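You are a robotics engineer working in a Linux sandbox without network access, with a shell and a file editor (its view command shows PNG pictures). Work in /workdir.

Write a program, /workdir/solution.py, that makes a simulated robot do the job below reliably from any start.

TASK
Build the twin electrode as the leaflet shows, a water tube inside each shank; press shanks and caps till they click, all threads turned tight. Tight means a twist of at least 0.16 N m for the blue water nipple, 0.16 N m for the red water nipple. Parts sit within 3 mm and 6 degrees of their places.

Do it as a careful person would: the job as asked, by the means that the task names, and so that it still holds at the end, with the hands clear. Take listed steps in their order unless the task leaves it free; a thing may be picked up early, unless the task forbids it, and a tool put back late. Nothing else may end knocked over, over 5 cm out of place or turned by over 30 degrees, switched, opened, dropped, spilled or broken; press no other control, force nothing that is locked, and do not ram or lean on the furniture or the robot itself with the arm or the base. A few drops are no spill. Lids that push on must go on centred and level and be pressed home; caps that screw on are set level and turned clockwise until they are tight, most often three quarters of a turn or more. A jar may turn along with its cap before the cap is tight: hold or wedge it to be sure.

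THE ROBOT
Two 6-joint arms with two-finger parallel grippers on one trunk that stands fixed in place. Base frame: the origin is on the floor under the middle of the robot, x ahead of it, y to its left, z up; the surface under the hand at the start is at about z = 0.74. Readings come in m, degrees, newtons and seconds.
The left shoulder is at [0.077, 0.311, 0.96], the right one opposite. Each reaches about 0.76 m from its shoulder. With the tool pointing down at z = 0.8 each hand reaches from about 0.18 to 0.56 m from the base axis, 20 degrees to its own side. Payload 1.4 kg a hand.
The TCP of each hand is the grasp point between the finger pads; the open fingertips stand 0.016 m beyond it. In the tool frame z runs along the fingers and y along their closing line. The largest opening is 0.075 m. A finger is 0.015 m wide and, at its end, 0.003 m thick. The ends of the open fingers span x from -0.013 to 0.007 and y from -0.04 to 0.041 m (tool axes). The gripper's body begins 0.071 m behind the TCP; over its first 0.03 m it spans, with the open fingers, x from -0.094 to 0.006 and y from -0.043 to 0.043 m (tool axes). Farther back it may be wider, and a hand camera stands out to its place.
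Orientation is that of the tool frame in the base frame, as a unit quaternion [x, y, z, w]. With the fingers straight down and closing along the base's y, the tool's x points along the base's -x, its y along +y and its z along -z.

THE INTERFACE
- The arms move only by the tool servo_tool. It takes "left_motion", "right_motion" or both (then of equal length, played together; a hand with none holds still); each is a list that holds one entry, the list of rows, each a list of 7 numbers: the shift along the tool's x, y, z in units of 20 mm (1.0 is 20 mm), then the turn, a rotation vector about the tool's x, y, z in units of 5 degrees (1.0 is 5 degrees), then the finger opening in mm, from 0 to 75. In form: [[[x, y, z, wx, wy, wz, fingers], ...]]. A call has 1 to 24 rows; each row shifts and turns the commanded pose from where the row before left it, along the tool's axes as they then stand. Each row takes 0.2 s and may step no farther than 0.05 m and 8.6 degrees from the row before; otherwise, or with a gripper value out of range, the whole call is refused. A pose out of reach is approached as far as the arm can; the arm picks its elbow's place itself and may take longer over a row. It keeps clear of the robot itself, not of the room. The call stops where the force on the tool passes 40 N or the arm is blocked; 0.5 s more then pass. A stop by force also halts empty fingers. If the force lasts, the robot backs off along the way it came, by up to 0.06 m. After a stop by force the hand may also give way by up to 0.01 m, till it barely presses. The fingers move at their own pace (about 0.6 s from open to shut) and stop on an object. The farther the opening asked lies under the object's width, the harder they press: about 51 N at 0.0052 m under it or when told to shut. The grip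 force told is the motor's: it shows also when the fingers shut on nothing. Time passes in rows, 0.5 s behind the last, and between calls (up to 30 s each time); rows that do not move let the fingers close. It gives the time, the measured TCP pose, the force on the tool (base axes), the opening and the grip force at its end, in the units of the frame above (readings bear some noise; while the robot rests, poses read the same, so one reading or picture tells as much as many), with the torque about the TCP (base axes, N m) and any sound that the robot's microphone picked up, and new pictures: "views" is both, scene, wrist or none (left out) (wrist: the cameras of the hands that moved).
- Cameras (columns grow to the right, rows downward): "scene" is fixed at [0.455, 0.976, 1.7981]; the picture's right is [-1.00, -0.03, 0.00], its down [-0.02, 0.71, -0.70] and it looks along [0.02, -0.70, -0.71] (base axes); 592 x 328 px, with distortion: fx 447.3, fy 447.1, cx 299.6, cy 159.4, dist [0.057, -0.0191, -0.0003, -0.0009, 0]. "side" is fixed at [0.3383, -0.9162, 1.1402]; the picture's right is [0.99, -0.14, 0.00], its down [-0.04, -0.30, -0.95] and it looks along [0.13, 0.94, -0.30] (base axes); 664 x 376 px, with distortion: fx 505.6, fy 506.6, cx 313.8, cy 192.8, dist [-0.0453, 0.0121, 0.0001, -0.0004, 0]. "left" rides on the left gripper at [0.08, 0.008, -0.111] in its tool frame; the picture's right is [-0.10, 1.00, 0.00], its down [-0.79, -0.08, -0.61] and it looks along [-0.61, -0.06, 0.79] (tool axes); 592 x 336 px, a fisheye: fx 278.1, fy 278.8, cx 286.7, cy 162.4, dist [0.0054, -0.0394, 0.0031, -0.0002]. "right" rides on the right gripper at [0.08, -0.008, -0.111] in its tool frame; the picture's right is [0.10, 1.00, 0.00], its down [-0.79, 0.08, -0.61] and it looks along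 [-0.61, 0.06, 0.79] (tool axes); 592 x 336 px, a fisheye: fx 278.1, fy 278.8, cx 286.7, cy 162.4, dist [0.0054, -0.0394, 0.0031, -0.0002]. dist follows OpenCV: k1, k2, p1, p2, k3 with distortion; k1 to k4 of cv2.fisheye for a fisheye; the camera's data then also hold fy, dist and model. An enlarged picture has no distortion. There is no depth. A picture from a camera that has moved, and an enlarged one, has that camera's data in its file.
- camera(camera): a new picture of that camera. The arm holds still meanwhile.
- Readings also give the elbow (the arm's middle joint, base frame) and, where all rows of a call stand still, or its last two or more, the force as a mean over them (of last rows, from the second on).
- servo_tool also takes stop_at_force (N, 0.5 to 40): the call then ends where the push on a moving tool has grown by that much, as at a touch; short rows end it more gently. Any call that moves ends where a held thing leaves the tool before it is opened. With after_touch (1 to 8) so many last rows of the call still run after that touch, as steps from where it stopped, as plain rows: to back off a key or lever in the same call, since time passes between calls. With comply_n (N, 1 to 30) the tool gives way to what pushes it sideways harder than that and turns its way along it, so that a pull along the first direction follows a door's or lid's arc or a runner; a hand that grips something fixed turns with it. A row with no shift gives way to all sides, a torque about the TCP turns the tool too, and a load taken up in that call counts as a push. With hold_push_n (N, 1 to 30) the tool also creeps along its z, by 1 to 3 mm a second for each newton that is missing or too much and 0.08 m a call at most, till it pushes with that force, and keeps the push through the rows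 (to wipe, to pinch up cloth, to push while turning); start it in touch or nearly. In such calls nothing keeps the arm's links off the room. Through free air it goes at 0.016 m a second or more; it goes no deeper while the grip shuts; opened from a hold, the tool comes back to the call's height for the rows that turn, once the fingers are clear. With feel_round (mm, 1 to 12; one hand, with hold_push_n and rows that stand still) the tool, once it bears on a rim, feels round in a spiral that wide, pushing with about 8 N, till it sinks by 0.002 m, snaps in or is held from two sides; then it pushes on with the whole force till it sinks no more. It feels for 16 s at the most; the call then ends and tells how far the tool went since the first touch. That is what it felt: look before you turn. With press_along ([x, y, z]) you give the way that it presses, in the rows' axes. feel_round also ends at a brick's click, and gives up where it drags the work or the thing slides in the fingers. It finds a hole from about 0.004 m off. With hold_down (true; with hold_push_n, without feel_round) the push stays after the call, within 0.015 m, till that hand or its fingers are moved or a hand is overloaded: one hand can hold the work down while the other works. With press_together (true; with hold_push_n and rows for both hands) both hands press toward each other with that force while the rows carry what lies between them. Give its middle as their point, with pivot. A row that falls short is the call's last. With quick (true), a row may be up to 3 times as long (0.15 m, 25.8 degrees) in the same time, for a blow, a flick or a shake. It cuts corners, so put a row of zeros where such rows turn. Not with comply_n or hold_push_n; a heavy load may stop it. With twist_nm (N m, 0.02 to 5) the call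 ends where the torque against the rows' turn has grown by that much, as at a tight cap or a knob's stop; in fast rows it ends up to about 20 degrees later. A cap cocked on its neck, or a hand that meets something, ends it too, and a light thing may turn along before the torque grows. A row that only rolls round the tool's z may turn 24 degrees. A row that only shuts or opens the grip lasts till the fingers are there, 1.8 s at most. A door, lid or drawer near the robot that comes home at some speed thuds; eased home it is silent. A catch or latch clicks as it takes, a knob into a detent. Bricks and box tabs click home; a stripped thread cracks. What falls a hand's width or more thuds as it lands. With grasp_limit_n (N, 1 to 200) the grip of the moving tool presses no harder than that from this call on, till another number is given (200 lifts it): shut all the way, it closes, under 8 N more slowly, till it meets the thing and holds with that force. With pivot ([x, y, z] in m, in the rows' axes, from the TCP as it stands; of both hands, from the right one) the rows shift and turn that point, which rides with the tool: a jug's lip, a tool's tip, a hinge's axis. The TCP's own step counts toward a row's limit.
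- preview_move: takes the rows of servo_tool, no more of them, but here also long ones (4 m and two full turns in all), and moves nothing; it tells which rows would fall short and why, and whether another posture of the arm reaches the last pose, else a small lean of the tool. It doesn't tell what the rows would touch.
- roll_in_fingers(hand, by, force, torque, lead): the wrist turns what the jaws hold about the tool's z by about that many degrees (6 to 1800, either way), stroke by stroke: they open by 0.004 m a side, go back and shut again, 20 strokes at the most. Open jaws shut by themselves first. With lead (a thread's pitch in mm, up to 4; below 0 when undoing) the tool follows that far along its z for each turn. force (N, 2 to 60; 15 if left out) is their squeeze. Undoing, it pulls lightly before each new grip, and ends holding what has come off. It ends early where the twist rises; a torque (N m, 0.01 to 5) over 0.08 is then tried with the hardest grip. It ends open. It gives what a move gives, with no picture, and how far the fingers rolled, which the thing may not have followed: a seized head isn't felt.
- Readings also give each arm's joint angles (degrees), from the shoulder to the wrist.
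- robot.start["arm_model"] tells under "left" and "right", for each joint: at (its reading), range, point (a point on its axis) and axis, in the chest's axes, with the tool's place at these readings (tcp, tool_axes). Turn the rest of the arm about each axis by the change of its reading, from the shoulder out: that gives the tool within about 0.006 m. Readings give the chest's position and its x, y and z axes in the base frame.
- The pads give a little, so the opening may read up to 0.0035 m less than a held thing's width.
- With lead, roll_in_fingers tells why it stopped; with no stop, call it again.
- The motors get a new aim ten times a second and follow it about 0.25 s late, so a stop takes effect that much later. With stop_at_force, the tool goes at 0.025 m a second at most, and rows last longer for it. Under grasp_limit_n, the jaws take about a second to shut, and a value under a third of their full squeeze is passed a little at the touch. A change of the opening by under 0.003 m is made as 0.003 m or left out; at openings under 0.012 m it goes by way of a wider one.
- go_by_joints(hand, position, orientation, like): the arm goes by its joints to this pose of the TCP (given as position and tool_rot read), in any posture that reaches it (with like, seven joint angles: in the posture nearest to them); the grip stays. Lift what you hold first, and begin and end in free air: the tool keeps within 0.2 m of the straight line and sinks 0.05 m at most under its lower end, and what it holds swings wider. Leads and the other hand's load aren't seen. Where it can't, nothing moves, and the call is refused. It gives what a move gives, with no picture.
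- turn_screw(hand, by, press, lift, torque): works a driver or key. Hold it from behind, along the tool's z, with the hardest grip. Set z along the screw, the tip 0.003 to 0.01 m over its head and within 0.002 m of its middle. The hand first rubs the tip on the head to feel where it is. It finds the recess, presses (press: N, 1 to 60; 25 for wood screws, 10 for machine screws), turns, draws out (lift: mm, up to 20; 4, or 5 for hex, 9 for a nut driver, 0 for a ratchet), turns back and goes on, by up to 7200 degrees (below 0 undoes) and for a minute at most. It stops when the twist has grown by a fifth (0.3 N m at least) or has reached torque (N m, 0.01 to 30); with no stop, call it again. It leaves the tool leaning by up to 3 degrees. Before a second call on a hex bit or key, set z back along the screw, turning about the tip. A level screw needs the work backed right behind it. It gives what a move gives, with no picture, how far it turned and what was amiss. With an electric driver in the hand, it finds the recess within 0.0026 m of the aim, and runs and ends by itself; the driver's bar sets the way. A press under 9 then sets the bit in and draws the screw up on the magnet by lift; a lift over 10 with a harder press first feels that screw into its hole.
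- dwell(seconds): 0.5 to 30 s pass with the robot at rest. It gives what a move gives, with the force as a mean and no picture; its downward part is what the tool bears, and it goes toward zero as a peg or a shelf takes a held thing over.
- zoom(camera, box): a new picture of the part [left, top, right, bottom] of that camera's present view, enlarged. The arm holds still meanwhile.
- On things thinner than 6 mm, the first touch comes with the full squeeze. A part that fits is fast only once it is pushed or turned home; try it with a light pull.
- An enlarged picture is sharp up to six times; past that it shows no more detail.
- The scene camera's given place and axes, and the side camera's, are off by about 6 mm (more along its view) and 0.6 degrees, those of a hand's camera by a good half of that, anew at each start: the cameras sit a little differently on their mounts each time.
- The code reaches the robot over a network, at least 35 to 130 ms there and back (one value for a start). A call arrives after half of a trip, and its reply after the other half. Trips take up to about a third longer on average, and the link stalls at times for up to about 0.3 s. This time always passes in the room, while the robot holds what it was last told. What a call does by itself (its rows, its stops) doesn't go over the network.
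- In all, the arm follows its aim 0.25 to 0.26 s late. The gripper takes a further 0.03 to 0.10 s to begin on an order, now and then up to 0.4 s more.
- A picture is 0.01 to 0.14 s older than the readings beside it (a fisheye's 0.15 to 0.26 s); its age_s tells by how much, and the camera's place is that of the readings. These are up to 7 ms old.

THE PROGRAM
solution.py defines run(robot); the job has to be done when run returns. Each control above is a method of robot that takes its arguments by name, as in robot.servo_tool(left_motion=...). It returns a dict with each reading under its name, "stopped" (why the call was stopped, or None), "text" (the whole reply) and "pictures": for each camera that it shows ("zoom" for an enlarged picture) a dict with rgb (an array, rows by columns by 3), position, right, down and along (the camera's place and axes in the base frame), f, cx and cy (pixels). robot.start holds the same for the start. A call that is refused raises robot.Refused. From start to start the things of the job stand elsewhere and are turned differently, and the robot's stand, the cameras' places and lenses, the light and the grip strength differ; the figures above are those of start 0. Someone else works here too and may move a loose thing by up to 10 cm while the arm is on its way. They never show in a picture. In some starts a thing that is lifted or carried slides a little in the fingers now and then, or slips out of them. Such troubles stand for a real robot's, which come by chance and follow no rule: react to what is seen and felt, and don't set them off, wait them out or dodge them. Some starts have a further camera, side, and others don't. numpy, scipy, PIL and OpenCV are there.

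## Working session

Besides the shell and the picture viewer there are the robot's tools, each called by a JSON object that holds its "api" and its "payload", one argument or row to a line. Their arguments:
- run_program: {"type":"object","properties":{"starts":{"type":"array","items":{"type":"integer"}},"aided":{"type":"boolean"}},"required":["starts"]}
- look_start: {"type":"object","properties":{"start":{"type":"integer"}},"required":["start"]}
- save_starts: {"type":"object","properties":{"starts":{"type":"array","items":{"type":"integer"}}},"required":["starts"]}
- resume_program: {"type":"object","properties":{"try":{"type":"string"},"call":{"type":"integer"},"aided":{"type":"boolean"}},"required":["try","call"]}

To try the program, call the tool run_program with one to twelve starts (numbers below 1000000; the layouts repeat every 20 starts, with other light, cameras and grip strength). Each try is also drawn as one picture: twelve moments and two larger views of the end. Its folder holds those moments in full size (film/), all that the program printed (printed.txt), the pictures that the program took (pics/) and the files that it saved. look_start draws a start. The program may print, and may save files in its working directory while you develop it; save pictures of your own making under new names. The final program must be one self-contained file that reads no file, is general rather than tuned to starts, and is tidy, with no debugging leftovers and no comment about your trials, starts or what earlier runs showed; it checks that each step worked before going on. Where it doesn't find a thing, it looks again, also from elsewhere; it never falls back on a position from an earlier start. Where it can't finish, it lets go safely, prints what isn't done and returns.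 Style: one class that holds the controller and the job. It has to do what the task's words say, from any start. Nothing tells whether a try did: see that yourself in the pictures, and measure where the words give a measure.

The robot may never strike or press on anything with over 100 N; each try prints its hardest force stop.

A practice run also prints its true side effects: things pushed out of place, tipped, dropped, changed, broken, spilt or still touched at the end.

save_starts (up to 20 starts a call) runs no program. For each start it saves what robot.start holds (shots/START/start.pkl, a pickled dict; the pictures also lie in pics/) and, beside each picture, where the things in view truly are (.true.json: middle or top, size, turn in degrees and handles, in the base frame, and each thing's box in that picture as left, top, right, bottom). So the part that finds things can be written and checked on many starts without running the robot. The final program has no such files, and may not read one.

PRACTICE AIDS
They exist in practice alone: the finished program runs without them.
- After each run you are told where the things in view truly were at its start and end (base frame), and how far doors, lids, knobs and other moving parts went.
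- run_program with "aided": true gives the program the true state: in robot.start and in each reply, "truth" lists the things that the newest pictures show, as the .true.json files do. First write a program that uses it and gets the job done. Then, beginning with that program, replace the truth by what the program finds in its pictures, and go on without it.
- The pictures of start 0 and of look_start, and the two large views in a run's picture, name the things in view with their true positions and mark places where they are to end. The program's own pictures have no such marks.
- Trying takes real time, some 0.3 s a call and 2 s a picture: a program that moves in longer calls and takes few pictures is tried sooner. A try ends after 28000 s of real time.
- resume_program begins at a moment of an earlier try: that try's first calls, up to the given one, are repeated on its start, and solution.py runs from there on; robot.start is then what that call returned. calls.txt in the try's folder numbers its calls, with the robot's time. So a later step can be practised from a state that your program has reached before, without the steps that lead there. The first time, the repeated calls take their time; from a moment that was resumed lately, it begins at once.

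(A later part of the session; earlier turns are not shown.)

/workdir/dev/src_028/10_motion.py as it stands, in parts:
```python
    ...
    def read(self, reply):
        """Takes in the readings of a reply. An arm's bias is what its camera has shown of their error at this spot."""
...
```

```bash
cd /workdir; grep -l "pop" runs/02[678]_*/notes.txt; for r in $(grep -l "pop" runs/02[78]_*/notes.txt); do echo == $r; grep -n -B6 -A6 "pop" $r | cut -c1-190 | head -70; done
```

```text
runs/027_start44/notes.txt
runs/027_start55/notes.txt
runs/027_start56/notes.txt
runs/027_start57/notes.txt
runs/027_start61/notes.txt
runs/027_start62/notes.txt
runs/027_start70/notes.txt
runs/027_start73/notes.txt
runs/028_start105/notes.txt
runs/028_start107/notes.txt
runs/028_start108/notes.txt
runs/028_start109/notes.txt
runs/028_start110/notes.txt
runs/028_start111/notes.txt
runs/028_start119/notes.txt
== runs/027_start44/notes.txt
265-[1028 t1947]   m [-0.2, -0.6, 115.4]  -> [0.3, -0.7, 115.6] lean [-0.0, -0.3]  [96.0, 76.0] true [-2.0, -1.0, 117.0] tilt 9 b [-2.0, 0.0, -2.0]
266-[1031 t1952]   m [0.9, -0.1, 111.0]  -> [0.7, -0.6, 111.4] lean [-0.2, -0.8]  [96.0, 77.0] true [-1.0, -1.0, 112.0] tilt 9 b [-2.0, 1.0, -2.0]
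267-[1037 t1963]   m [0.6, 0.4, 115.8]  -> [1.0, 1.1, 115.5] lean [-0.6, 0.4]  [94.0, 79.0] true [-1.0, -0.0, 116.0] tilt 8 b [-1.0, 1.0, -2.0]
268-[1041 t1970]   m [0.3, 0.4, 116.6]  -> [0.6, 0.9, 116.6] lean [-0.3, -0.1]  [91.0, 78.0] true [-2.0, -0.0, 118.0] tilt 9 b [-1.0, 1.0, -2.0]
269-[1047 t1982]   m [-0.5, -0.9, 114.7]  -> [-0.9, -1.5, 114.6] lean [0.8, 0.6]  [94.0, 77.0] true [-3.0, -2.0, 116.0] tilt 9 b [-2.0, 0.0, -2.0]
270-[1050 t1987]   m [1.7, -0.2, 109.8]  -> [0.0, 0.5, 110.7] lean [3.9, -4.7]  [91.0, 94.0] true [-1.0, -1.0, 111.0] tilt 8 b [-2.0, 0.0, -2.0]
271:[1051 t1987]   < heard: pop
272-[1052 t1990]   < heard: snap
273-[1055 t1993]   m [0.0, 0.0, 110.0]  -> [0.3, -0.1, 110.2] lean [0.8, 0.1]  [100.0, 93.0] true [-1.0, -0.0, 110.0] tilt 2 b [-2.0, -0.0, -1.0]
274-[1055 t1993] STEP short shank's welding cap set
275-[1069 t2026]   regrip left width 15.6 watcher 7.9 ['left', 'right']
276-[1072 t2027]   m [-0.5, -0.3, 110.3]  -> [0.2, 0.4, 110.0] lean [-0.5, -2.8]  [100.0, 100.0] true [-1.0, -1.0, 110.0] tilt 3 b [-0.0, -0.0, -2.0]
277-[1075 t2033]   < heard: snap
== runs/027_start55/notes.txt
275-[913 t1759]   last look [0.9] [0.4, 1.0, -0.2, -0.2, -0.1, -0.0]
276-[918 t1769]   closed left width 15.4 in hand [7.1, -0.0, 15.7] [-0.98, 0.0, -0.18]
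277-[919 t1771] STEP long shank's welding cap held
278-[919 t1771]   setting 7.3 watcher 6.7
279-[925 t1785]   m [-2.2, 1.1, 154.1]  -> [-1.7, -0.2, 154.4] lean [1.7, -0.2]  [95.0, 94.0] true [-5.0, 1.0, 155.0] tilt 1 b [-2.0, 1.0, -1.0]
280-[928 t1789]   m [-0.1, -1.6, 140.0]  -> [-0.4, -0.6, 140.0] lean [0.3, -0.3]  [91.0, 98.0] true [-4.0, -0.0, 140.0] tilt 1 b [-2.0, -1.0, -1.0]
281:[929 t1789]   < heard: pop
282-[931 t1793]   m [-0.7, 0.5, 134.0]  -> [-0.9, 0.0, 134.3] lean [1.1, -1.8]  [87.0, 96.0] true [-4.0, 1.0, 134.0] tilt 1 b [-2.0, 0.0, -1.0]
283-[933 t1797]   < heard: snap
284-[936 t1800]   m [-0.0, 0.0, 134.0]  -> [-0.3, 0.0, 134.4] lean [1.0, -3.9]  [85.0, 97.0] true [-4.0, -0.0, 134.0] tilt 4 b [-2.0, -2.0, -1.0]
285-[936 t1800] STEP long shank's welding cap set
286-[949 t1830]   regrip left width 15.4 watcher 7.9 ['left', 'right']
287-[952 t1831]   m [-0.2, -0.2, 133.9]  -> [0.2, 0.0, 134.9] lean [1.2, -1.0]  [100.0, 100.0] true [-4.0, 1.0, 135.0] tilt 2 b [-0.0, -1.0, -1.0]
== runs/027_start56/notes.txt
222-[879 t1646]   closed left width 15.2 in hand [-9.8, 0.0, 21.6] [0.77, -0.0, -0.64]
223-[880 t1648] STEP long shank's welding cap held
224-[880 t1648]   setting 7.6 watcher 6.8
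225-[886 t1660]   m [-0.1, -0.2, 150.8]  -> [0.1, 0.4, 154.6] lean [1.8, -2.5]  [88.0, 94.0] true [-1.0, -2.0, 155.0] tilt 1 b [-0.0, -0.0, -3.0]
226-[892 t1672]   m [0.7, 0.2, 139.1]  -> [0.6, 0.3, 139.1] lean [-0.5, 0.8]  [86.0, 97.0] true [-1.0, -2.0, 139.0] tilt 3 b [0.0, -0.0, -4.0]
227-[898 t1684]   m [0.1, 0.7, 135.1]  -> [0.6, 0.6, 135.1] lean [-0.3, -0.9]  [91.0, 99.0] true [-1.0, -2.0, 135.0] tilt 2 b [0.0, 0.0, -4.0]
228:[899 t1684]   < heard: pop
229-[900 t1689]   < heard: snap
230-[903 t1692]   m [-0.0, 0.0, 134.0]  -> [-0.0, -0.4, 134.2] lean [-1.2, 2.2]  [96.0, 93.0] true [-2.0, -2.0, 134.0] tilt 2 b [-0.0, -1.0, -3.0]
231-[903 t1692] STEP long shank's welding cap set
232-[916 t1723]   regrip left width 15.6 watcher 8.4 ['left', 'right']
233-[919 t1724]   m [0.1, -0.0, 133.5]  -> [0.3, 0.2, 134.1] lean [-1.6, 1.0]  [100.0, 94.0] true [-2.0, -2.0, 134.0] tilt 2 b [-1.0, -2.0, -1.0]
234-[921 t1727]   < heard: snap
== runs/027_start57/notes.txt
259-[929 t1759]   m [-3.5, 0.8, 128.1]  -> [-1.1, 2.7, 127.3] lean [-5.2, -7.4]  [94.0, 33.0] true [-2.0, 3.0, 129.0] tilt 1 b [-2.0, 2.0, -3.0]
260-[929 t1759]   setting 7.2 watcher 8.0
261-[935 t1772]   m [-2.6, 1.2, 128.0]  -> [-2.4, 1.2, 128.3] lean [-1.2, 0.1]  [85.0, 46.0] true [-3.0, 2.0, 130.0] tilt 10 b [-2.0, 1.0, -2.0]
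262-[941 t1784]   m [-0.4, 0.9, 115.2]  -> [0.5, 0.7, 115.6] lean [-3.6, 0.4]  [89.0, 48.0] true [-0.0, 2.0, 116.0] tilt 11 b [-2.0, 1.0, -2.0]
263-[944 t1791]   m [0.3, 0.3, 115.8]  -> [-0.3, 0.5, 115.5] lean [2.1, -1.3]  [92.0, 64.0] true [-0.0, 2.0, 116.0] tilt 13 b [-2.0, 1.0, -2.0]
264-[947 t1796]   m [0.1, 0.5, 109.2]  -> [0.3, 0.1, 110.2] lean [7.0, 7.1]  [89.0, 63.0] true [-0.0, 2.0, 110.0] tilt 12 b [-2.0, 2.0, -2.0]
265:[948 t1796]   < heard: pop
266-[950 t1803]   < heard: snap
267-[953 t1806]   m [0.0, 0.0, 110.0]  -> [0.2, 0.2, 109.7] lean [0.5, -0.2]  [97.0, 96.0] true [-2.0, 0.0, 110.0] tilt 1 b [-1.0, 0.0, -3.0]
268-[953 t1806] STEP short shank's welding cap set
269:[963 t1828]   < heard: pop
270-[965 t1834]   regrip left width 15.4 watcher 7.8 ['left', 'right']
271-[968 t1835]   m [-0.4, -0.8, 109.1]  -> [0.5, 0.3, 109.5] lean [-0.2, -2.0]  [99.0, 100.0] true [-2.0, 0.0, 109.0] tilt 2 b [-0.0, -0.0, -1.0]
272-[971 t1841]   < heard: snap, snap
273-[972 t1847]   press 21 snap tilt 18.0
274-[974 t1847]   m [0.4, -0.2, 102.6]  -> [-0.1, 0.2, 101.9] lean [3.6, -0.6]  [100.0, 94.0] true [-2.0, 0.0, 102.0] tilt 2 b [-0.0, -2.0, -1.0]
275-[978 t1852]   m [0.0, 0.0, 102.0]  -> [-0.2, 0.2, 102.1] lean [2.7, -0.4]  [100.0, 98.0] true [-2.0, 0.0, 102.0] tilt 2 b [-0.0, -1.0, -2.0]
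== runs/027_start61/notes.txt
310-[1141 t2222]   last look [0.95] [-0.5, -2.8, 1.6, 3.6, 0.1, -0.0]
311-[1145 t2231]   closed left width 15.4 in hand [5.6, -0.0, 14.7] [-0.94, 0.0, -0.35]
312-[1146 t2232] STEP long shank's welding cap held
313-[1146 t2232]   setting 7.6 watcher 7.7
314-[1154 t2253]   m [-3.2, 0.6, 152.9]  -> [-3.4, 1.1, 150.0] lean [2.3, 1.5]  [85.0, 72.0] true [-3.0, 2.0, 150.0] tilt 2 b [-2.0, 0.0, -1.0]
315-[1157 t2258]   m [0.2, -0.0, 139.0]  -> [-0.2, -0.1, 139.0] lean [1.5, 1.2]  [82.0, 87.0] true [0.0, 0.0, 139.0] tilt 2 b [-2.0, 0.0, -1.0]
316:[1159 t2263]   < heard: pop
317-[1161 t2265]   m [-0.1, -0.5, 134.3]  -> [-0.4, -0.6, 134.3] lean [1.6, -0.5]  [78.0, 95.0] true [0.0, -1.0, 134.0] tilt 3 b [-3.0, -0.0, -1.0]
318-[1162 t2265]   < heard: snap
319-[1166 t2271]   m [-0.0, 0.0, 134.0]  -> [-0.1, -0.3, 134.3] lean [-1.3, -1.6]  [94.0, 97.0] true [0.0, -1.0, 134.0] tilt 4 b [-3.0, -2.0, -0.0]
320-[1166 t2271] STEP long shank's welding cap set
321-[1177 t2294]   regrip left width 15.6 watcher 8.6 ['left', 'right']
322-[1180 t2295]   m [-0.3, -0.7, 134.0]  -> [0.5, 0.2, 134.0] lean [-2.2, 1.1]  [100.0, 100.0] true [0.0, 0.0, 134.0] tilt 2 b [0.0, -2.0, -1.0]
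== runs/027_start62/notes.txt
249-[889 t1626]   last look [1.0] [-0.3, -0.1, -1.6, -0.3, 0.0, -0.0]
250-[895 t1639]   closed left width 15.4 in hand [4.6, 0.0, 19.3] [-0.84, -0.0, -0.55]
251-[896 t1641] STEP long shank's welding cap held
252-[896 t1641]   setting 7.7 watcher 8.0
253-[902 t1653]   m [-3.2, 1.9, 154.8]  -> [-3.6, 2.8, 155.3] lean [0.9, -2.3]  [96.0, 86.0] true [-4.0, 2.0, 155.0] tilt 3 b [-2.0, -1.0, -2.0]
254-[907 t1662]   m [0.3, 0.6, 139.3]  -> [0.6, 0.4, 138.9] lean [-0.1, -0.2]  [90.0, 85.0] true [0.0, 1.0, 139.0] tilt 1 b [-2.0, -1.0, -2.0]
255:[908 t1662]   < heard: pop
256-[910 t1667]   m [0.7, -0.8, 133.6]  -> [0.7, -0.0, 133.7] lean [0.2, -0.8]  [86.0, 95.0] true [0.0, -1.0, 134.0] tilt 1 b [-2.0, -1.0, -2.0]
257-[913 t1673]   < heard: snap
258-[916 t1676]   m [0.0, -0.0, 134.0]  -> [0.1, -0.0, 133.7] lean [0.2, 0.4]  [93.0, 98.0] true [-0.0, -0.0, 134.0] tilt 1 b [-1.0, -2.0, -2.0]
259-[916 t1676] STEP long shank's welding cap set
260-[926 t1695]   regrip left width 15.4 watcher 10.9 ['left', 'right', 'scene', 'side']
261-[931 t1696]   m [-0.7, -0.1, 133.9]  -> [0.2, -0.2, 133.5] lean [-1.1, -0.6]  [96.0, 97.0, 100.0, 81.0] true [-0.0, -0.0, 133.0] tilt 2 b [-0.0, -0.0, -1.0]
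== runs/027_start70/notes.txt
269-[1039 t2007]   m [0.7, -1.0, 137.8]  -> [0.7, -0.3, 137.7] lean [0.5, -1.9]  [81.0, 51.0] true [1.0, -0.0, 138.0] tilt 28 b [-1.0, 1.0, -2.0]
270-[1045 t2019]   m [0.4, 0.9, 140.5]  -> [0.4, 1.0, 140.5] lean [-0.5, -1.5]  [80.0, 46.0] true [0.0, 1.0, 141.0] tilt 26 b [-1.0, 2.0, -3.0]
271-[1050 t2029]   m [-0.7, -1.3, 138.5]  -> [-1.5, -0.8, 137.7] lean [0.8, -1.8]  [58.0, 48.0] true [-1.0, -0.0, 139.0] tilt 25 b [-2.0, 1.0, -3.0]
272-[1050 t2029]   SEARCH
273-[1050 t2029]   m [-3.6, 3.2, 139.5]  -> [-3.9, 3.0, 139.6] lean [15.3, -18.0]  [95.0, 77.0] true [-1.0, -0.0, 139.0] tilt 25 b [-2.0, 1.0, -3.0]
274-[1055 t2046]   m [-0.5, 0.1, 138.5]  -> [-0.7, -0.2, 138.6] lean [1.0, -1.0]  [78.0, 91.0] true [1.0, -0.0, 139.0] tilt 1 b [-2.0, 1.0, -2.0]
275:[1056 t2046]   < heard: pop
276-[1058 t2050]   m [-0.1, 0.7, 133.8]  -> [-0.6, 0.5, 134.2] lean [1.3, -2.6]  [82.0, 91.0] true [1.0, -0.0, 134.0] tilt 2 b [-2.0, 1.0, -2.0]
277-[1059 t2050]   < heard: snap
278:[1060 t2054]   < heard: pop
279-[1061 t2056]   < heard: snap
280-[1064 t2059]   m [-0.0, 0.0, 134.0]  -> [-0.1, -0.1, 134.2] lean [0.2, -2.3]  [74.0, 98.0] true [1.0, -1.0, 134.0] tilt 3 b [-2.0, -0.0, -4.0]
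281-[1064 t2059] STEP long shank's welding cap set
282-[1075 t2086]   regrip left width 15.3 watcher 8.3 ['left', 'right']
283-[1078 t2087]   m [-1.0, -0.6, 133.7]  -> [0.0, -0.3, 134.4] lean [-0.0, -1.1]  [97.0, 98.0] true [1.0, -0.0, 134.0] tilt 2 b [-1.0, -1.0, -1.0]
284-[1080 t2091]   < heard: snap
== runs/027_start73/notes.txt
240-[914 t1687]   closed left width 15.6 in hand [5.5, 0.0, 15.3] [-0.89, -0.0, -0.46]
241-[915 t1689] STEP long shank's welding cap held
242-[915 t1689]   setting 7.5 watcher 8.1
243-[922 t1708]   m [-4.2, 1.1, 152.7]  -> [-2.8, -0.0, 148.4] lean [0.1, 0.3]  [81.0, 87.0] true [-6.0, 0.0, 149.0] tilt 5 b [-3.0, 0.0, -1.0]
244-[928 t1720]   m [0.3, 0.1, 139.5]  -> [0.9, 0.1, 139.4] lean [-0.5, -0.1]  [82.0, 82.0] true [-2.0, 0.0, 140.0] tilt 5 b [-3.0, 1.0, -1.0]
245-[931 t1724]   m [1.4, -0.7, 134.1]  -> [0.1, 0.2, 134.4] lean [3.3, -3.4]  [76.0, 96.0] true [-2.0, -1.0, 135.0] tilt 5 b [-3.0, 0.0, -1.0]
246:[932 t1724]   < heard: pop
247-[934 t1730]   < heard: snap
248-[937 t1732]   m [0.0, 0.0, 134.0]  -> [-0.0, -0.2, 133.9] lean [0.2, 0.3]  [93.0, 99.0] true [-3.0, 0.0, 134.0] tilt 0 b [-3.0, 0.0, -2.0]
249-[937 t1732] STEP long shank's welding cap set
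250-[949 t1759]   regrip right width 15.2 watcher 7.5 ['right', 'left']
251-[952 t1760]   m [-0.5, 0.7, 133.9]  -> [0.2, -0.1, 134.1] lean [-0.9, 0.4]  [98.0, 100.0] true [-3.0, 0.0, 134.0] tilt 1 b [-1.0, 1.0, -1.0]
252-[954 t1764]   < heard: snap
--
267-[991 t1856] STEP short shank's welding cap held
268-[991 t1856]   setting 7.4 watcher 8.0
269-[997 t1870]   m [-4.1, -0.1, 128.0]  -> [-3.5, -0.2, 126.2] lean [-1.6, 0.6]  [90.0, 83.0] true [-6.0, 0.0, 127.0] tilt 1 b [-3.0, -0.0, -2.0]
270-[1002 t1880]   m [-0.7, -0.3, 114.4]  -> [-0.7, -0.6, 114.3] lean [-0.1, -0.1]  [91.0, 96.0] true [-3.0, -1.0, 115.0] tilt 2 b [-4.0, -0.0, -2.0]
271-[1005 t1884]   m [-0.2, 0.2, 114.2]  -> [-0.2, 0.1, 114.3] lean [-0.0, -0.1]  [90.0, 96.0] true [-2.0, 0.0, 115.0] tilt 3 b [-4.0, -0.0, -2.0]
272-[1008 t1888]   m [0.5, -0.3, 109.9]  -> [0.1, 0.3, 110.1] lean [2.0, -1.4]  [92.0, 98.0] true [-2.0, 0.0, 110.0] tilt 3 b [-3.0, 0.0, -2.0]
273:[1009 t1888]   < heard: pop
274-[1011 t1894]   < heard: snap
275-[1014 t1897]   m [-0.0, 0.0, 110.0]  -> [0.0, -0.1, 109.6] lean [-1.0, 0.9]  [92.0, 100.0] true [-2.0, 0.0, 110.0] tilt 1 b [-2.0, -0.0, -2.0]
276-[1014 t1897] STEP short shank's welding cap set
277-[1025 t1923]   regrip right width 15.2 watcher 8.1 ['right', 'left']
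278-[1028 t1924]   m [-0.7, 1.3, 109.2]  -> [0.4, 0.0, 109.7] lean [-2.4, 1.5]  [100.0, 95.0] true [-2.0, 0.0, 110.0] tilt 2 b [0.0, 1.0, -1.0]
279-[1030 t1928]   < heard: snap
== runs/028_start105/notes.txt
228-[824 t1471]   last look [0.89] [0.4, 0.5, -3.3, 1.1, -0.2, 0.0]
229-[829 t1481]   closed left width 15.4 in hand [-9.5, 0.0, 22.3] [0.76, -0.0, -0.65]
230-[830 t1482] STEP long shank's welding cap held
231-[830 t1482]   setting 9.4 watcher 6.8
232-[837 t1497]   m [-0.4, 2.7, 150.7]  -> [0.0, 3.7, 151.4] lean [0.8, -2.0]  [94.0, 93.0] true [1.0, 2.0, 151.0] tilt 1 b [-0.0, 2.0, -2.0]
233-[841 t1503]   m [0.7, 0.3, 140.1]  -> [0.4, 0.4, 140.0] lean [-0.5, 0.3]  [90.0, 100.0] true [1.0, -1.0, 140.0] tilt 1 b [-0.0, 2.0, -2.0]
234:[843 t1507]   < heard: pop
235-[845 t1510]   m [-0.1, 0.4, 134.4]  -> [-0.0, 0.0, 134.4] lean [0.5, 0.0]  [95.0, 100.0] true [1.0, -1.0, 134.0] tilt 1 b [-0.0, 2.0, -2.0]
236-[847 t1514]   < heard: snap
237-[851 t1519]   m [0.0, 0.0, 134.0]  -> [0.1, -0.2, 134.5] lean [-0.1, 1.1]  [91.0, 99.0] true [1.0, -1.0, 134.0] tilt 1 b [-1.0, 0.0, -3.0]
238-[851 t1519] STEP long shank's welding cap set
239-[864 t1548]   regrip right width 15.4 watcher 8.4 ['right', 'left']
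240-[867 t1549]   m [0.0, -0.9, 134.6]  -> [0.2, -0.1, 134.0] lean [0.5, -1.6]  [100.0, 100.0] true [1.0, -1.0, 134.0] tilt 2 b [-1.0, 0.0, -2.0]
--
254-[906 t1635]   closed left width 15.4 in hand [5.8, -0.0, 16.5] [-0.89, 0.0, -0.46]
255-[907 t1636] STEP short shank's welding cap held
256-[907 t1636]   setting 7.9 watcher 8.4
257-[914 t1651]   m [-1.6, 1.8, 126.7]  -> [-1.1, 3.0, 126.5] lean [-1.6, 0.1]  [97.0, 92.0] true [-1.0, 2.0, 127.0] tilt 2 b [-2.0, 1.0, -3.0]
258-[917 t1656]   m [0.6, -0.1, 116.3]  -> [0.4, -0.3, 115.9] lean [-0.3, 0.2]  [96.0, 89.0] true [1.0, -2.0, 116.0] tilt 3 b [-1.0, 2.0, -2.0]
259-[920 t1660]   m [0.6, -0.0, 109.5]  -> [0.2, 0.3, 109.9] lean [2.1, -2.0]  [88.0, 95.0] true [1.0, -1.0, 110.0] tilt 3 b [-1.0, 2.0, -2.0]
260:[921 t1660]   < heard: pop
261-[923 t1666]   < heard: snap
262-[926 t1669]   m [-0.0, -0.0, 110.0]  -> [0.2, 0.1, 109.7] lean [-0.7, 1.1]  [100.0, 98.0] true [1.0, -1.0, 110.0] tilt 1 b [-1.0, 1.0, -3.0]
263-[926 t1669] STEP short shank's welding cap set
264-[939 t1697]   regrip right width 15.4 watcher 8.9 ['right', 'left']
265-[942 t1698]   m [0.1, -0.6, 109.2]  -> [0.3, 0.1, 110.2] lean [-1.7, 1.2]  [100.0, 100.0] true [1.0, -1.0, 110.0] tilt 1 b [-1.0, 0.0, -1.0]
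266-[944 t1702]   < heard: snap
== runs/028_start107/notes.txt
227-[805 t1495]   last look [0.84] [-0.5, 0.1, -5.6, -0.7, 0.2, -0.0]
228-[809 t1503]   closed left width 15.1 in hand [-10.0, -0.0, 21.5] [0.77, 0.0, -0.64]
229-[810 t1505] STEP long shank's welding cap held
230-[810 t1505]   setting 6.0 watcher 6.3
231-[816 t1516]   m [-1.3, 0.8, 151.7]  -> [-1.5, 1.8, 154.3] lean [2.2, -2.5]  [87.0, 95.0] true [-1.0, 1.0, 154.0] tilt 1 b [-1.0, -0.0, -2.0]
232-[820 t1522]   m [-0.2, 0.0, 138.4]  -> [0.0, 0.2, 138.4] lean [-0.5, 0.8]  [94.0, 97.0] true [-0.0, -0.0, 138.0] tilt 3 b [-1.0, -0.0, -2.0]
233:[822 t1525]   < heard: pop
234-[824 t1527]   m [-0.3, 0.0, 134.3]  -> [-0.5, -0.1, 134.4] lean [-0.2, 0.4]  [94.0, 96.0] true [-0.0, -0.0, 134.0] tilt 2 b [-1.0, -0.0, -2.0]
235-[827 t1533]   < heard: snap
236-[830 t1536]   m [0.0, -0.0, 134.0]  -> [-0.0, -0.2, 134.0] lean [-0.8, 1.4]  [84.0, 100.0] true [-0.0, -0.0, 134.0] tilt 2 b [-1.0, -2.0, -3.0]
237-[830 t1536] STEP long shank's welding cap set
238-[843 t1568]   regrip left width 15.5 watcher 9.3 ['left', 'right']
239-[846 t1569]   m [-0.1, -0.1, 133.6]  -> [0.0, 0.5, 133.8] lean [-1.7, -1.7]  [98.0, 100.0] true [-0.0, -0.0, 134.0] tilt 2 b [-1.0, -1.0, -1.0]
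--
255-[886 t1664]   last look [0.85] [0.5, 3.7, -1.3, -0.6, -0.1, 0.0]
256-[891 t1674]   closed right width 15.5 in hand [6.9, 0.0, 12.5] [-0.98, -0.0, -0.17]
257-[892 t1676] STEP short shank's welding cap held
258-[892 t1676]   setting 8.0 watcher 8.2
259-[898 t1690]   m [0.4, -2.9, 128.5]  -> [0.3, -2.1, 131.9] lean [-0.1, 0.5]  [93.0, 94.0] true [-0.0, -2.0, 132.0] tilt 1 b [0.0, -2.0, -1.0]
260-[903 t1699]   m [0.2, 0.7, 114.0]  -> [-0.0, 0.4, 114.3] lean [0.4, 1.0]  [93.0, 95.0] true [-0.0, 1.0, 114.0] tilt 1 b [1.0, -1.0, -1.0]
261:[904 t1699]   < heard: pop
262-[906 t1703]   m [0.3, -0.1, 110.5]  -> [0.1, -0.1, 110.5] lean [0.3, 1.3]  [83.0, 96.0] true [-0.0, -0.0, 111.0] tilt 1 b [1.0, -1.0, -1.0]
263-[907 t1703]   < heard: snap
264-[911 t1710]   m [0.0, 0.0, 110.0]  -> [-0.1, 0.0, 110.7] lean [-0.8, 1.7]  [93.0, 98.0] true [-0.0, -0.0, 111.0] tilt 2 b [-0.0, 1.0, -1.0]
265-[911 t1710] STEP short shank's welding cap set
266-[925 t1743]   regrip left width 15.3 watcher 9.2 ['left', 'right']
267-[928 t1744]   m [-0.2, 0.2, 110.1]  -> [-0.2, 0.1, 110.5] lean [-0.4, -1.1]  [98.0, 100.0] true [-0.0, -0.0, 110.0] tilt 2 b [-1.0, -1.0, -2.0]
== runs/028_start108/notes.txt
273-[997 t1854] STEP short shank's welding cap held
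274-[997 t1854]   setting 14.8 watcher 6.2
275-[1003 t1868]   m [-0.1, 1.0, 130.6]  -> [-0.5, 3.4, 137.0] lean [-0.4, -0.2]  [87.0, 83.0] true [0.0, 5.0, 137.0] tilt 0 b [-0.0, 0.0, -1.0]
276-[1003 t1868]   setting 18.5 watcher 16.5
277-[1013 t1889]   m [-1.4, -1.4, 129.6]  -> [-2.2, -0.6, 130.9] lean [-1.0, -0.7]  [96.0, 0.0, 99.0, 92.0] true [-2.0, -0.0, 131.0] tilt 1 b [-1.0, -2.0, -1.0]
278-[1018 t1897]   m [-0.2, -0.9, 116.2]  -> [-0.7, -0.6, 116.0] lean [0.1, 0.0]  [99.0, 0.0, 58.0, 92.0] true [-1.0, 1.0, 116.0] tilt 0 b [-1.0, -2.0, -1.0]
279:[1019 t1897]   < heard: pop
280-[1023 t1907]   m [-0.3, 0.0, 109.5]  -> [0.4, -0.3, 109.7] lean [-0.4, -0.0]  [98.0, 0.0, 75.0, 92.0] true [0.0, 1.0, 110.0] tilt 0 b [-1.0, -2.0, -1.0]
281-[1026 t1917]   < heard: snap
282-[1031 t1920]   m [0.0, 0.0, 110.0]  -> [0.3, 0.2, 109.4] lean [-0.1, -0.6]  [98.0, 98.0, 80.0, 92.0] true [0.0, 1.0, 110.0] tilt 0 b [-0.0, -0.0, -2.0]
283-[1031 t1920] STEP short shank's welding cap set
284-[1042 t1946]   regrip left width 15.4 watcher 9.2 ['left', 'right']
285-[1045 t1947]   m [-0.1, 0.4, 109.3]  -> [0.3, 0.3, 109.5] lean [-0.1, 0.5]  [98.0, 100.0] true [0.0, 1.0, 109.0] tilt 1 b [-1.0, -1.0, -2.0]
== runs/028_start109/notes.txt
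181-[670 t1217]   m [-1.2, 0.1, 46.2]  -> [-0.8, 0.0, 46.5] lean [-0.3, -0.3] base [0.4, 0.3, 18.3] lean [-0.2, 0.0] [60.0, 78.0] true [-1.0, -1.0, 46.0] tilt 1 b [1.0, -3.0, -2.0]
182-[675 t1223]   m [-0.0, 0.0, 39.5]  -> [0.4, 0.2, 39.3] lean [0.1, 0.0] base [0.4, 0.3, 18.3] lean [-0.2, 0.0] [63.0, 79.0] true [0.0, -1.0, 39.0] tilt 0 b [-0.0, -1.0, -3.0]
183-[675 t1223] STEP short shank set
184-[690 t1256]   regrip left width 19.2 watcher 4.1 ['left', 'right']
185-[693 t1257]   m [0.7, 2.4, 38.7]  -> [0.3, 0.3, 39.3] lean [-0.2, 0.2] base [0.4, 0.3, 18.3] lean [-0.2, 0.0] [80.0, 88.0] true [0.0, -1.0, 39.0] tilt 0 b [-3.0, -1.0, -2.0]
186-[695 t1262]   < heard: snap
187:[696 t1266]   < heard: pop
188:[696 t1269]   press 21 pop tilt 26.0
189-[698 t1269]   m [-0.3, -0.3, 37.9]  -> [0.0, 0.3, 37.9] lean [-0.1, 0.0] base [0.4, 0.3, 18.3] lean [-0.2, 0.0] [80.0, 92.0] true [0.0, -1.0, 37.0] tilt 0 b [-2.0, 0.0, -2.0]
190-[700 t1272]   < heard: snap
191:[701 t1276]   < heard: pop
192:[701 t1279]   press 26 pop tilt 25.0
193-[703 t1279]   m [-0.3, 0.7, 37.5]  -> [-0.2, 0.1, 37.9] lean [0.2, -0.1] base [0.4, 0.3, 18.3] lean [-0.2, 0.0] [79.0, 94.0] true [0.0, -1.0, 37.0] tilt 1 b [-2.0, -0.0, -2.0]
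194-[706 t1285]   < heard: snap | stopped in row 16 (left hand): the arm was blocked; the commanded pose is now the measured one
195-[707 t1290]   press 30 snap tilt 25.0
196-[709 t1290]   m [-0.3, -0.3, 38.1]  -> [0.2, -0.2, 38.1] lean [-0.3, 0.3] base [0.4, 0.3, 18.3] lean [-0.2, 0.0] [82.0, 88.0] true [0.0, -1.0, 37.0] tilt 0 b [-3.0, -1.0, -2.0]
197-[713 t1295]   m [0.0, 0.0, 38.0]  -> [0.2, -0.0, 38.0] lean [-0.2, 0.1] base [0.4, 0.3, 18.3] lean [-0.2, 0.0] [87.0, 74.0] true [0.0, -1.0, 37.0] tilt 0 b [-1.0, 0.0, -2.0]
198-[713 t1295] STEP long shank's sleeve loose
== runs/028_start110/notes.txt
169-[697 t1279]   m [0.2, -0.3, 48.2]  -> [0.1, -0.6, 47.9] lean [-0.1, 0.1] base [0.1, 0.4, 19.8] lean [0.1, -0.2] [91.0, 81.0] true [-1.0, -2.0, 47.0] tilt 0 b [-1.0, 2.0, -5.0]
170-[703 t1288]   m [0.0, 0.0, 39.5]  -> [0.2, -0.3, 39.3] lean [-0.2, 0.2] base [0.1, 0.4, 19.8] lean [0.1, -0.2] [92.0, 80.0] true [-1.0, -1.0, 39.0] tilt 0 b [0.0, 1.0, -4.0]
171-[703 t1288] STEP short shank set
172-[713 t1312]   regrip left width 19.4 watcher 5.0 ['left', 'right']
173-[716 t1313]   m [-0.2, 0.8, 38.7]  -> [0.1, 0.4, 39.3] lean [-0.1, -0.1] base [0.1, 0.4, 19.8] lean [0.1, -0.2] [85.0, 91.0] true [-1.0, -1.0, 39.0] tilt 0 b [-2.0, -1.0, -2.0]
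174-[718 t1316]   < heard: snap
175:[719 t1320]   < heard: pop
176:[719 t1323]   press 21 pop tilt 25.0
177-[721 t1323]   m [-0.6, 0.0, 37.5]  -> [-0.3, 0.0, 37.8] lean [0.0, 0.2] base [0.1, 0.4, 19.8] lean [0.1, -0.2] [86.0, 95.0] true [-1.0, -1.0, 37.0] tilt 0 b [-2.0, -1.0, -2.0]
178-[723 t1326]   < heard: snap
179:[724 t1330]   < heard: pop
180:[724 t1334]   press 26 pop tilt 25.0
181-[726 t1334]   m [0.2, 1.6, 38.0]  -> [-0.2, 0.1, 37.9] lean [0.1, 0.2] base [0.1, 0.4, 19.8] lean [0.1, -0.2] [84.0, 91.0] true [-1.0, -1.0, 37.0] tilt 0 b [-1.0, -1.0, -2.0]
182-[728 t1338]   < heard: snap | stopped in row 16 (left hand): the arm was blocked; the commanded pose is now the measured one
183-[729 t1343]   press 30 snap tilt 24.0
184-[731 t1343]   m [-1.2, -0.7, 38.1]  -> [0.2, -0.1, 38.1] lean [-0.2, 0.2] base [0.1, 0.4, 19.8] lean [0.1, -0.2] [85.0, 93.0] true [-1.0, -1.0, 37.0] tilt 0 b [-2.0, -1.0, -2.0]
185-[735 t1348]   m [-0.0, 0.0, 38.0]  -> [0.2, 0.1, 38.1] lean [-0.2, -0.1] base [0.1, 0.4, 19.8] lean [0.1, -0.2] [90.0, 78.0] true [-1.0, -1.0, 37.0] tilt 0 b [-0.0, 0.0, -2.0]
186-[735 t1348] STEP long shank's sleeve loose
== runs/028_start111/notes.txt
268-[848 t1573]   closed left width 15.3 in hand [8.0, 0.0, 13.9] [-0.98, -0.0, -0.18]
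269-[849 t1574] STEP long shank's welding cap held
270-[849 t1574]   setting 7.4 watcher 7.3
271-[853 t1589]   AIM OFF right [-4.6, -1.0, -1.7] [2.1, -0.2, -1.6]
272-[856 t1590]   m [-4.7, 0.8, 154.0]  -> [-5.9, 1.3, 154.5] lean [0.9, 1.3]  [93.0, 92.0] true [-7.0, 2.0, 155.0] tilt 2 b [-4.0, 1.0, -1.0]
273-[859 t1594]   m [-0.1, 0.3, 138.5]  -> [-0.6, 0.3, 138.5] lean [1.3, -0.5]  [88.0, 95.0] true [-1.0, 1.0, 139.0] tilt 2 b [-4.0, 1.0, -1.0]
274:[860 t1594]   < heard: pop
275-[862 t1598]   m [0.5, -0.8, 134.4]  -> [0.0, 0.3, 134.4] lean [1.3, -1.3]  [91.0, 98.0] true [-0.0, 1.0, 135.0] tilt 2 b [-4.0, 1.0, -0.0]
276-[863 t1598]   < heard: snap
277-[867 t1604]   m [0.0, 0.0, 134.0]  -> [-0.1, -0.0, 134.6] lean [-0.1, -0.9]  [89.0, 97.0] true [-1.0, 1.0, 135.0] tilt 1 b [-5.0, -0.0, 0.0]
278-[867 t1604] STEP long shank's welding cap set
279-[868 t1609]   AIM OFF right [-0.6, 2.9, 1.8] [-0.7, -2.7, -0.1]
280-[881 t1638]   AIM OFF right [-2.7, -2.1, -2.2] [1.9, -0.1, -1.7]
--
292-[901 t1671]   last look [0.99] [-0.4, -0.4, -1.2, 1.9, 0.1, -0.0]
293-[908 t1686]   closed right width 15.5 in hand [3.9, -0.0, 17.7] [-0.8, 0.0, -0.61]
294-[909 t1687] STEP short shank's welding cap held
295-[909 t1687]   setting 7.3 watcher 7.8
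296-[915 t1701]   m [-2.7, -2.0, 132.3]  -> [-1.8, -3.5, 135.2] lean [0.4, -0.2]  [100.0, 85.0] true [-3.0, -3.0, 135.0] tilt 0 b [-2.0, -0.0, -0.0]
297-[920 t1710]   m [0.7, -0.2, 114.9]  -> [0.6, -0.7, 114.9] lean [0.2, 0.6]  [100.0, 92.0] true [-0.0, -0.0, 115.0] tilt 1 b [-1.0, -0.0, -0.0]
298:[923 t1715]   < heard: pop
299-[925 t1718]   m [-0.0, -0.4, 109.9]  -> [0.0, -0.2, 109.9] lean [-0.1, 0.5]  [100.0, 87.0] true [-1.0, 1.0, 110.0] tilt 0 b [-1.0, -1.0, -0.0]
300-[927 t1722]   < heard: snap
301-[930 t1725]   m [0.0, 0.0, 110.0]  -> [0.1, -0.2, 109.8] lean [0.5, 0.6]  [97.0, 99.0] true [-1.0, 1.0, 110.0] tilt 1 b [-2.0, 0.0, -1.0]
302-[930 t1725] STEP short shank's welding cap set
303-[942 t1752]   regrip left width 15.7 watcher 8.8 ['left', 'right']
304-[945 t1753]   m [-0.3, 1.4, 109.7]  -> [0.2, 0.7, 109.9] lean [-0.1, -0.0]  [98.0, 100.0] true [-1.0, 1.0, 110.0] tilt 1 b [-2.0, -0.0, -2.0]
== runs/028_start119/notes.txt
208-[783 t1429]   closed left width 15.2 in hand [8.7, 0.0, 9.7] [-1.0, -0.0, -0.0]
209-[784 t1430] STEP long shank's welding cap held
210-[784 t1430]   setting 14.9 watcher 9.4
211-[787 t1443]   AIM OFF right [-12.8, -1.5, -8.7] [-0.5, -0.8, 0.5]
212-[790 t1444]   m [-0.4, 1.4, 154.3]  -> [-1.4, 0.8, 153.8] lean [0.7, -0.3]  [88.0, 96.0] true [-1.0, 1.0, 154.0] tilt 1 b [0.0, 0.0, 0.0]
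213-[794 t1451]   m [-0.2, 0.2, 138.5]  -> [-0.4, 0.2, 138.5] lean [0.1, -0.4]  [89.0, 98.0] true [-0.0, 0.0, 138.0] tilt 0 b [0.0, 0.0, 0.0]
214:[795 t1451]   < heard: pop
215-[797 t1454]   m [0.1, -0.5, 134.0]  -> [-0.3, -0.1, 134.4] lean [-0.6, -0.3]  [90.0, 98.0] true [-0.0, 0.0, 134.0] tilt 1 b [0.0, 0.0, 0.0]
216-[800 t1460]   < heard: snap
217-[803 t1464]   m [0.0, 0.0, 134.0]  -> [0.2, 0.1, 134.0] lean [-0.3, 0.6]  [81.0, 99.0] true [-0.0, 0.0, 134.0] tilt 1 b [0.0, 0.0, 0.0]
218-[803 t1464] STEP long shank's welding cap set
219-[816 t1495]   regrip left width 15.6 watcher 7.9 ['left', 'right']
220-[819 t1496]   m [-0.3, -0.4, 134.0]  -> [0.2, -0.2, 133.5] lean [-1.9, -2.6]  [100.0, 100.0] true [-0.0, -1.0, 133.0] tilt 3 b [-1.0, -1.0, -1.0]
```

```bash
cd /workdir; python3 - <<'E'
import glob
for f in sorted(glob.glob('src/*.py')):
    for i,l in enumerate(open(f),1):
        if len(l.rstrip('\n'))>120: print(f[4:-3],i,len(l)-1)
E
for f in src/*.py; do echo "$f: first=[$(head -1 $f)] last=[$(tail -1 $f | cut -c1-30)] $(tail -c 3 $f | xxd -p)"; done; cat dev/ed.py
```

```text
00_head 31 124
05_shapes 23 124
05_shapes 29 128
05_shapes 43 121
10_motion 150 122
10_motion 185 122
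10_motion 209 121
25_calibrate 37 121
25_calibrate 44 124
25_calibrate 60 126
30_find 77 121
30_find 108 125
35_locate 24 124
35_locate 26 122
35_locate 57 124
35_locate 67 128
35_locate 133 123
35_locate 144 123
40_plan 89 121
40_plan 99 135
40_plan 100 121
40_plan 116 121
40_plan 238 127
50_handle 49 125
50_handle 147 126
50_handle 235 121
src/00_head.py: first=["""Builds the twin electrode with two soft arms, guided by their cameras.] last=[] 
src/05_shapes.py: first=[class TwinElectrode:] last=[] 
src/10_motion.py: first=[    # ------------------------------------------------------------------ kinematics] last=[] 
src/20_see.py: first=[    # ------------------------------------------------------------------ pictures] last=[        return shares] 
src/25_calibrate.py: first=[    # ------------------------------------------------------------------ the holder as a yardstick] last=[] 
src/30_find.py: first=[    # ------------------------------------------------------------------ finding the loose things] last=[        return (distance < 2.5] 
src/35_locate.py: first=[] last=[        raise RuntimeError(f't] 
src/40_plan.py: first=[] last=[] 
src/50_handle.py: first=[] last=[] 
src/60_job.py: first=[] last=[        print('Not done: ' + '] 
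src/90_run.py: first=[] last=[    TwinElectrode(robot).build] 
import re,os
def path(f): return '/workdir/'+f if os.path.exists('/workdir/'+f) else '/workdir/src/'+f+'.py'
def sub(f,a,b):
    f=path(f); s=open(f).read(); assert s.count(a)==1,(f,a[:60],s.count(a)); open(f,'w').write(s.replace(a,b))
def method(f,name,new):
    """replace a whole method (with its decorator)"""
    f=path(f); s=open(f).read(); m=re.search(r'(    @staticmethod\n)?    def %s\(.*?(?=\n    (def |@|# ---)|\Z)'%name,s,re.S); assert m,name
    open(f,'w').write(s[:m.start()]+(new.strip('\n')+'\n' if new.strip() else '')+s[m.end()+(0 if new.strip() else 1):]+('\n' if m.end()==len(s) else ''))bash: xxd: command not found
bash: xxd: command not found
bash: xxd: command not found
bash: xxd: command not found
bash: xxd: command not found
bash: xxd: command not found
bash: xxd: command not found
bash: xxd: command not found
bash: xxd: command not found
bash: xxd: command not found
bash: xxd: command not found
```

```bash
cd /workdir; python3 - <<'E'
import glob
for f in sorted(glob.glob('src/*.py')):
    L=open(f).read().split('\n')
    for i,l in enumerate(L):
        if len(l)>120:
            print('##',f[4:-3],i+1); print(l)
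            if l.rstrip().endswith(',') or l.count('(')>l.count(')'): print(L[i+1])
E
```

```text
## 00_head 31
TILTS = (-58, -50, -42, -34, -20, -10, 0, 10, 18, 26, 34, 42, 48, 53, 57, 63, 70, 80, 90)      # of a grip, to a part's axis
## 05_shapes 23
        sheet = np.array([(x + back, y, z) for x, z in ((0, 0), (151, 260)) for y in (-212, 212) for back in (0, 3)], float)
## 05_shapes 29
                              width=30, length=60, spin=5, tilts=(0,), pose=None, state='loose', support=0.0) for _ in range(2)]
## 05_shapes 43
        pieces += [('steel', turned((12, 6.2), (17, 6.2), sides=12) + (x, y, 0)) for x in (-34, 34) for y in (-128, 128)]
## 10_motion 150
            over = max(np.abs(way[1] - way[0])[:3].max() / 6.9, *(np.linalg.norm(step[:3, 3]) / stride for step in steps),
                       *(np.linalg.norm(turn_of(step)) / swing for step in steps))
## 10_motion 185
        for detour, height, *backs in itertools.product(([], [home]), (0, 70, 110, 150, 190, 230, 280), (0, 50), (0, 50)):
## 10_motion 209
        self.move(arm, [self.tool_at(arm, step) for a, b in zip(corners, corners[1:]) for step in self.sweep(arm, a, b)])
## 25_calibrate 37
            score = cv2.filter2D(orange, -1, np.float32(inner / inner.sum() - (outer & ~inner) / (outer & ~inner).sum()))
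## 25_calibrate 44
        loose = [self.loosen(self.holder, (15, 15, 0.01), (0.01, 0.01, 5)), self.loosen(view, 3, 0.1 + 2 * (name in HANDS))]
## 25_calibrate 60
            outside, inside = (cv2.remap(green, np.float32(self.pixels(view, apply(self.holder.pose, points + shifts))), None,
                                         cv2.INTER_LINEAR) for points in
## 30_find 77
        score = sum(cv2.matchTemplate(cv2.warpAffine(small.maps[name], shift, size + 2 * slide, flags=cv2.INTER_NEAREST),
                                      np.float32([0] + [n == name for n in names])[labels], cv2.TM_CCORR)
## 30_find 108
                                                        slide // 3) for turn in (-4, 0, 4)), key=lambda option: option.score)
## 35_locate 24
            spot = np.minimum(find.centre, (np.inf, np.inf, 12)) + turned((0, 3), (0, 7), (0, find.part.width / 2), sides=8)
## 35_locate 26
                bare = cv2.remap(np.float32(small.table), np.float32([self.pixels(small, spot)]), None, cv2.INTER_NEAREST)
## 35_locate 57
            self.note_find(tube, place, weight * (0.05 if score == 0 else 0.15 if score < best else 1 if best > 0 else 0.3))
## 35_locate 67
            find.support = sum(other.weight for other in finds if other.part.model == find.part.model and together(find, other))
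## 35_locate 133
        """Looks in turn at the least seen part of the table and at a doubtful find, until some things are surely found."""
## 35_locate 144
                views.append(self.near_view(self.ground[patch & (self.unseen > self.unseen[patch].max() / 3)], 140, views))
## 40_plan 89
        for turn, dip, distance in itertools.product(range(-105, 106, 15), (48, 61, 74), (220, 270, 330, 400, 480, 570)):
## 40_plan 99
                    hand, balls = Record(shape=self.hand_shape(part.width), pose=held), self.arm_balls(arm, self.angles_for(arm, held))
## 40_plan 100
                    cost += 14 / len(feet) * (1 - self.in_sight(eye, apply(foot, rim), [hand], balls[:6], things).mean())
## 40_plan 116
        tools = np.array([self.upright(part, height) @ euler('ZY', turns, [0]) @ inverse(in_hand) for height in heights])
## 40_plan 238
        for (start, way, place, cost), level, arm in itertools.product(self.shifts(part), (3, 6, 9, 14.5), self.arms.values()):
## 50_handle 49
            return 100 * (gap < 5) + self.awkwardness(room, part, pose(way) @ part.pose) + self.strain(arm, pose(way) @ tool)
## 50_handle 147
            if self.best_fit([self.loosen(view, 2.5, 0.7)], [view], self.fixtures(part), 7)[0] > 0.5 and view.camera in HANDS:
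## 50_handle 235
            if np.linalg.norm(apply(slid, (0, 0, part.hold)) - (0, 0, part.hold)) < 6 and slid[2, 2] > math.cos(6 * RAD):
```

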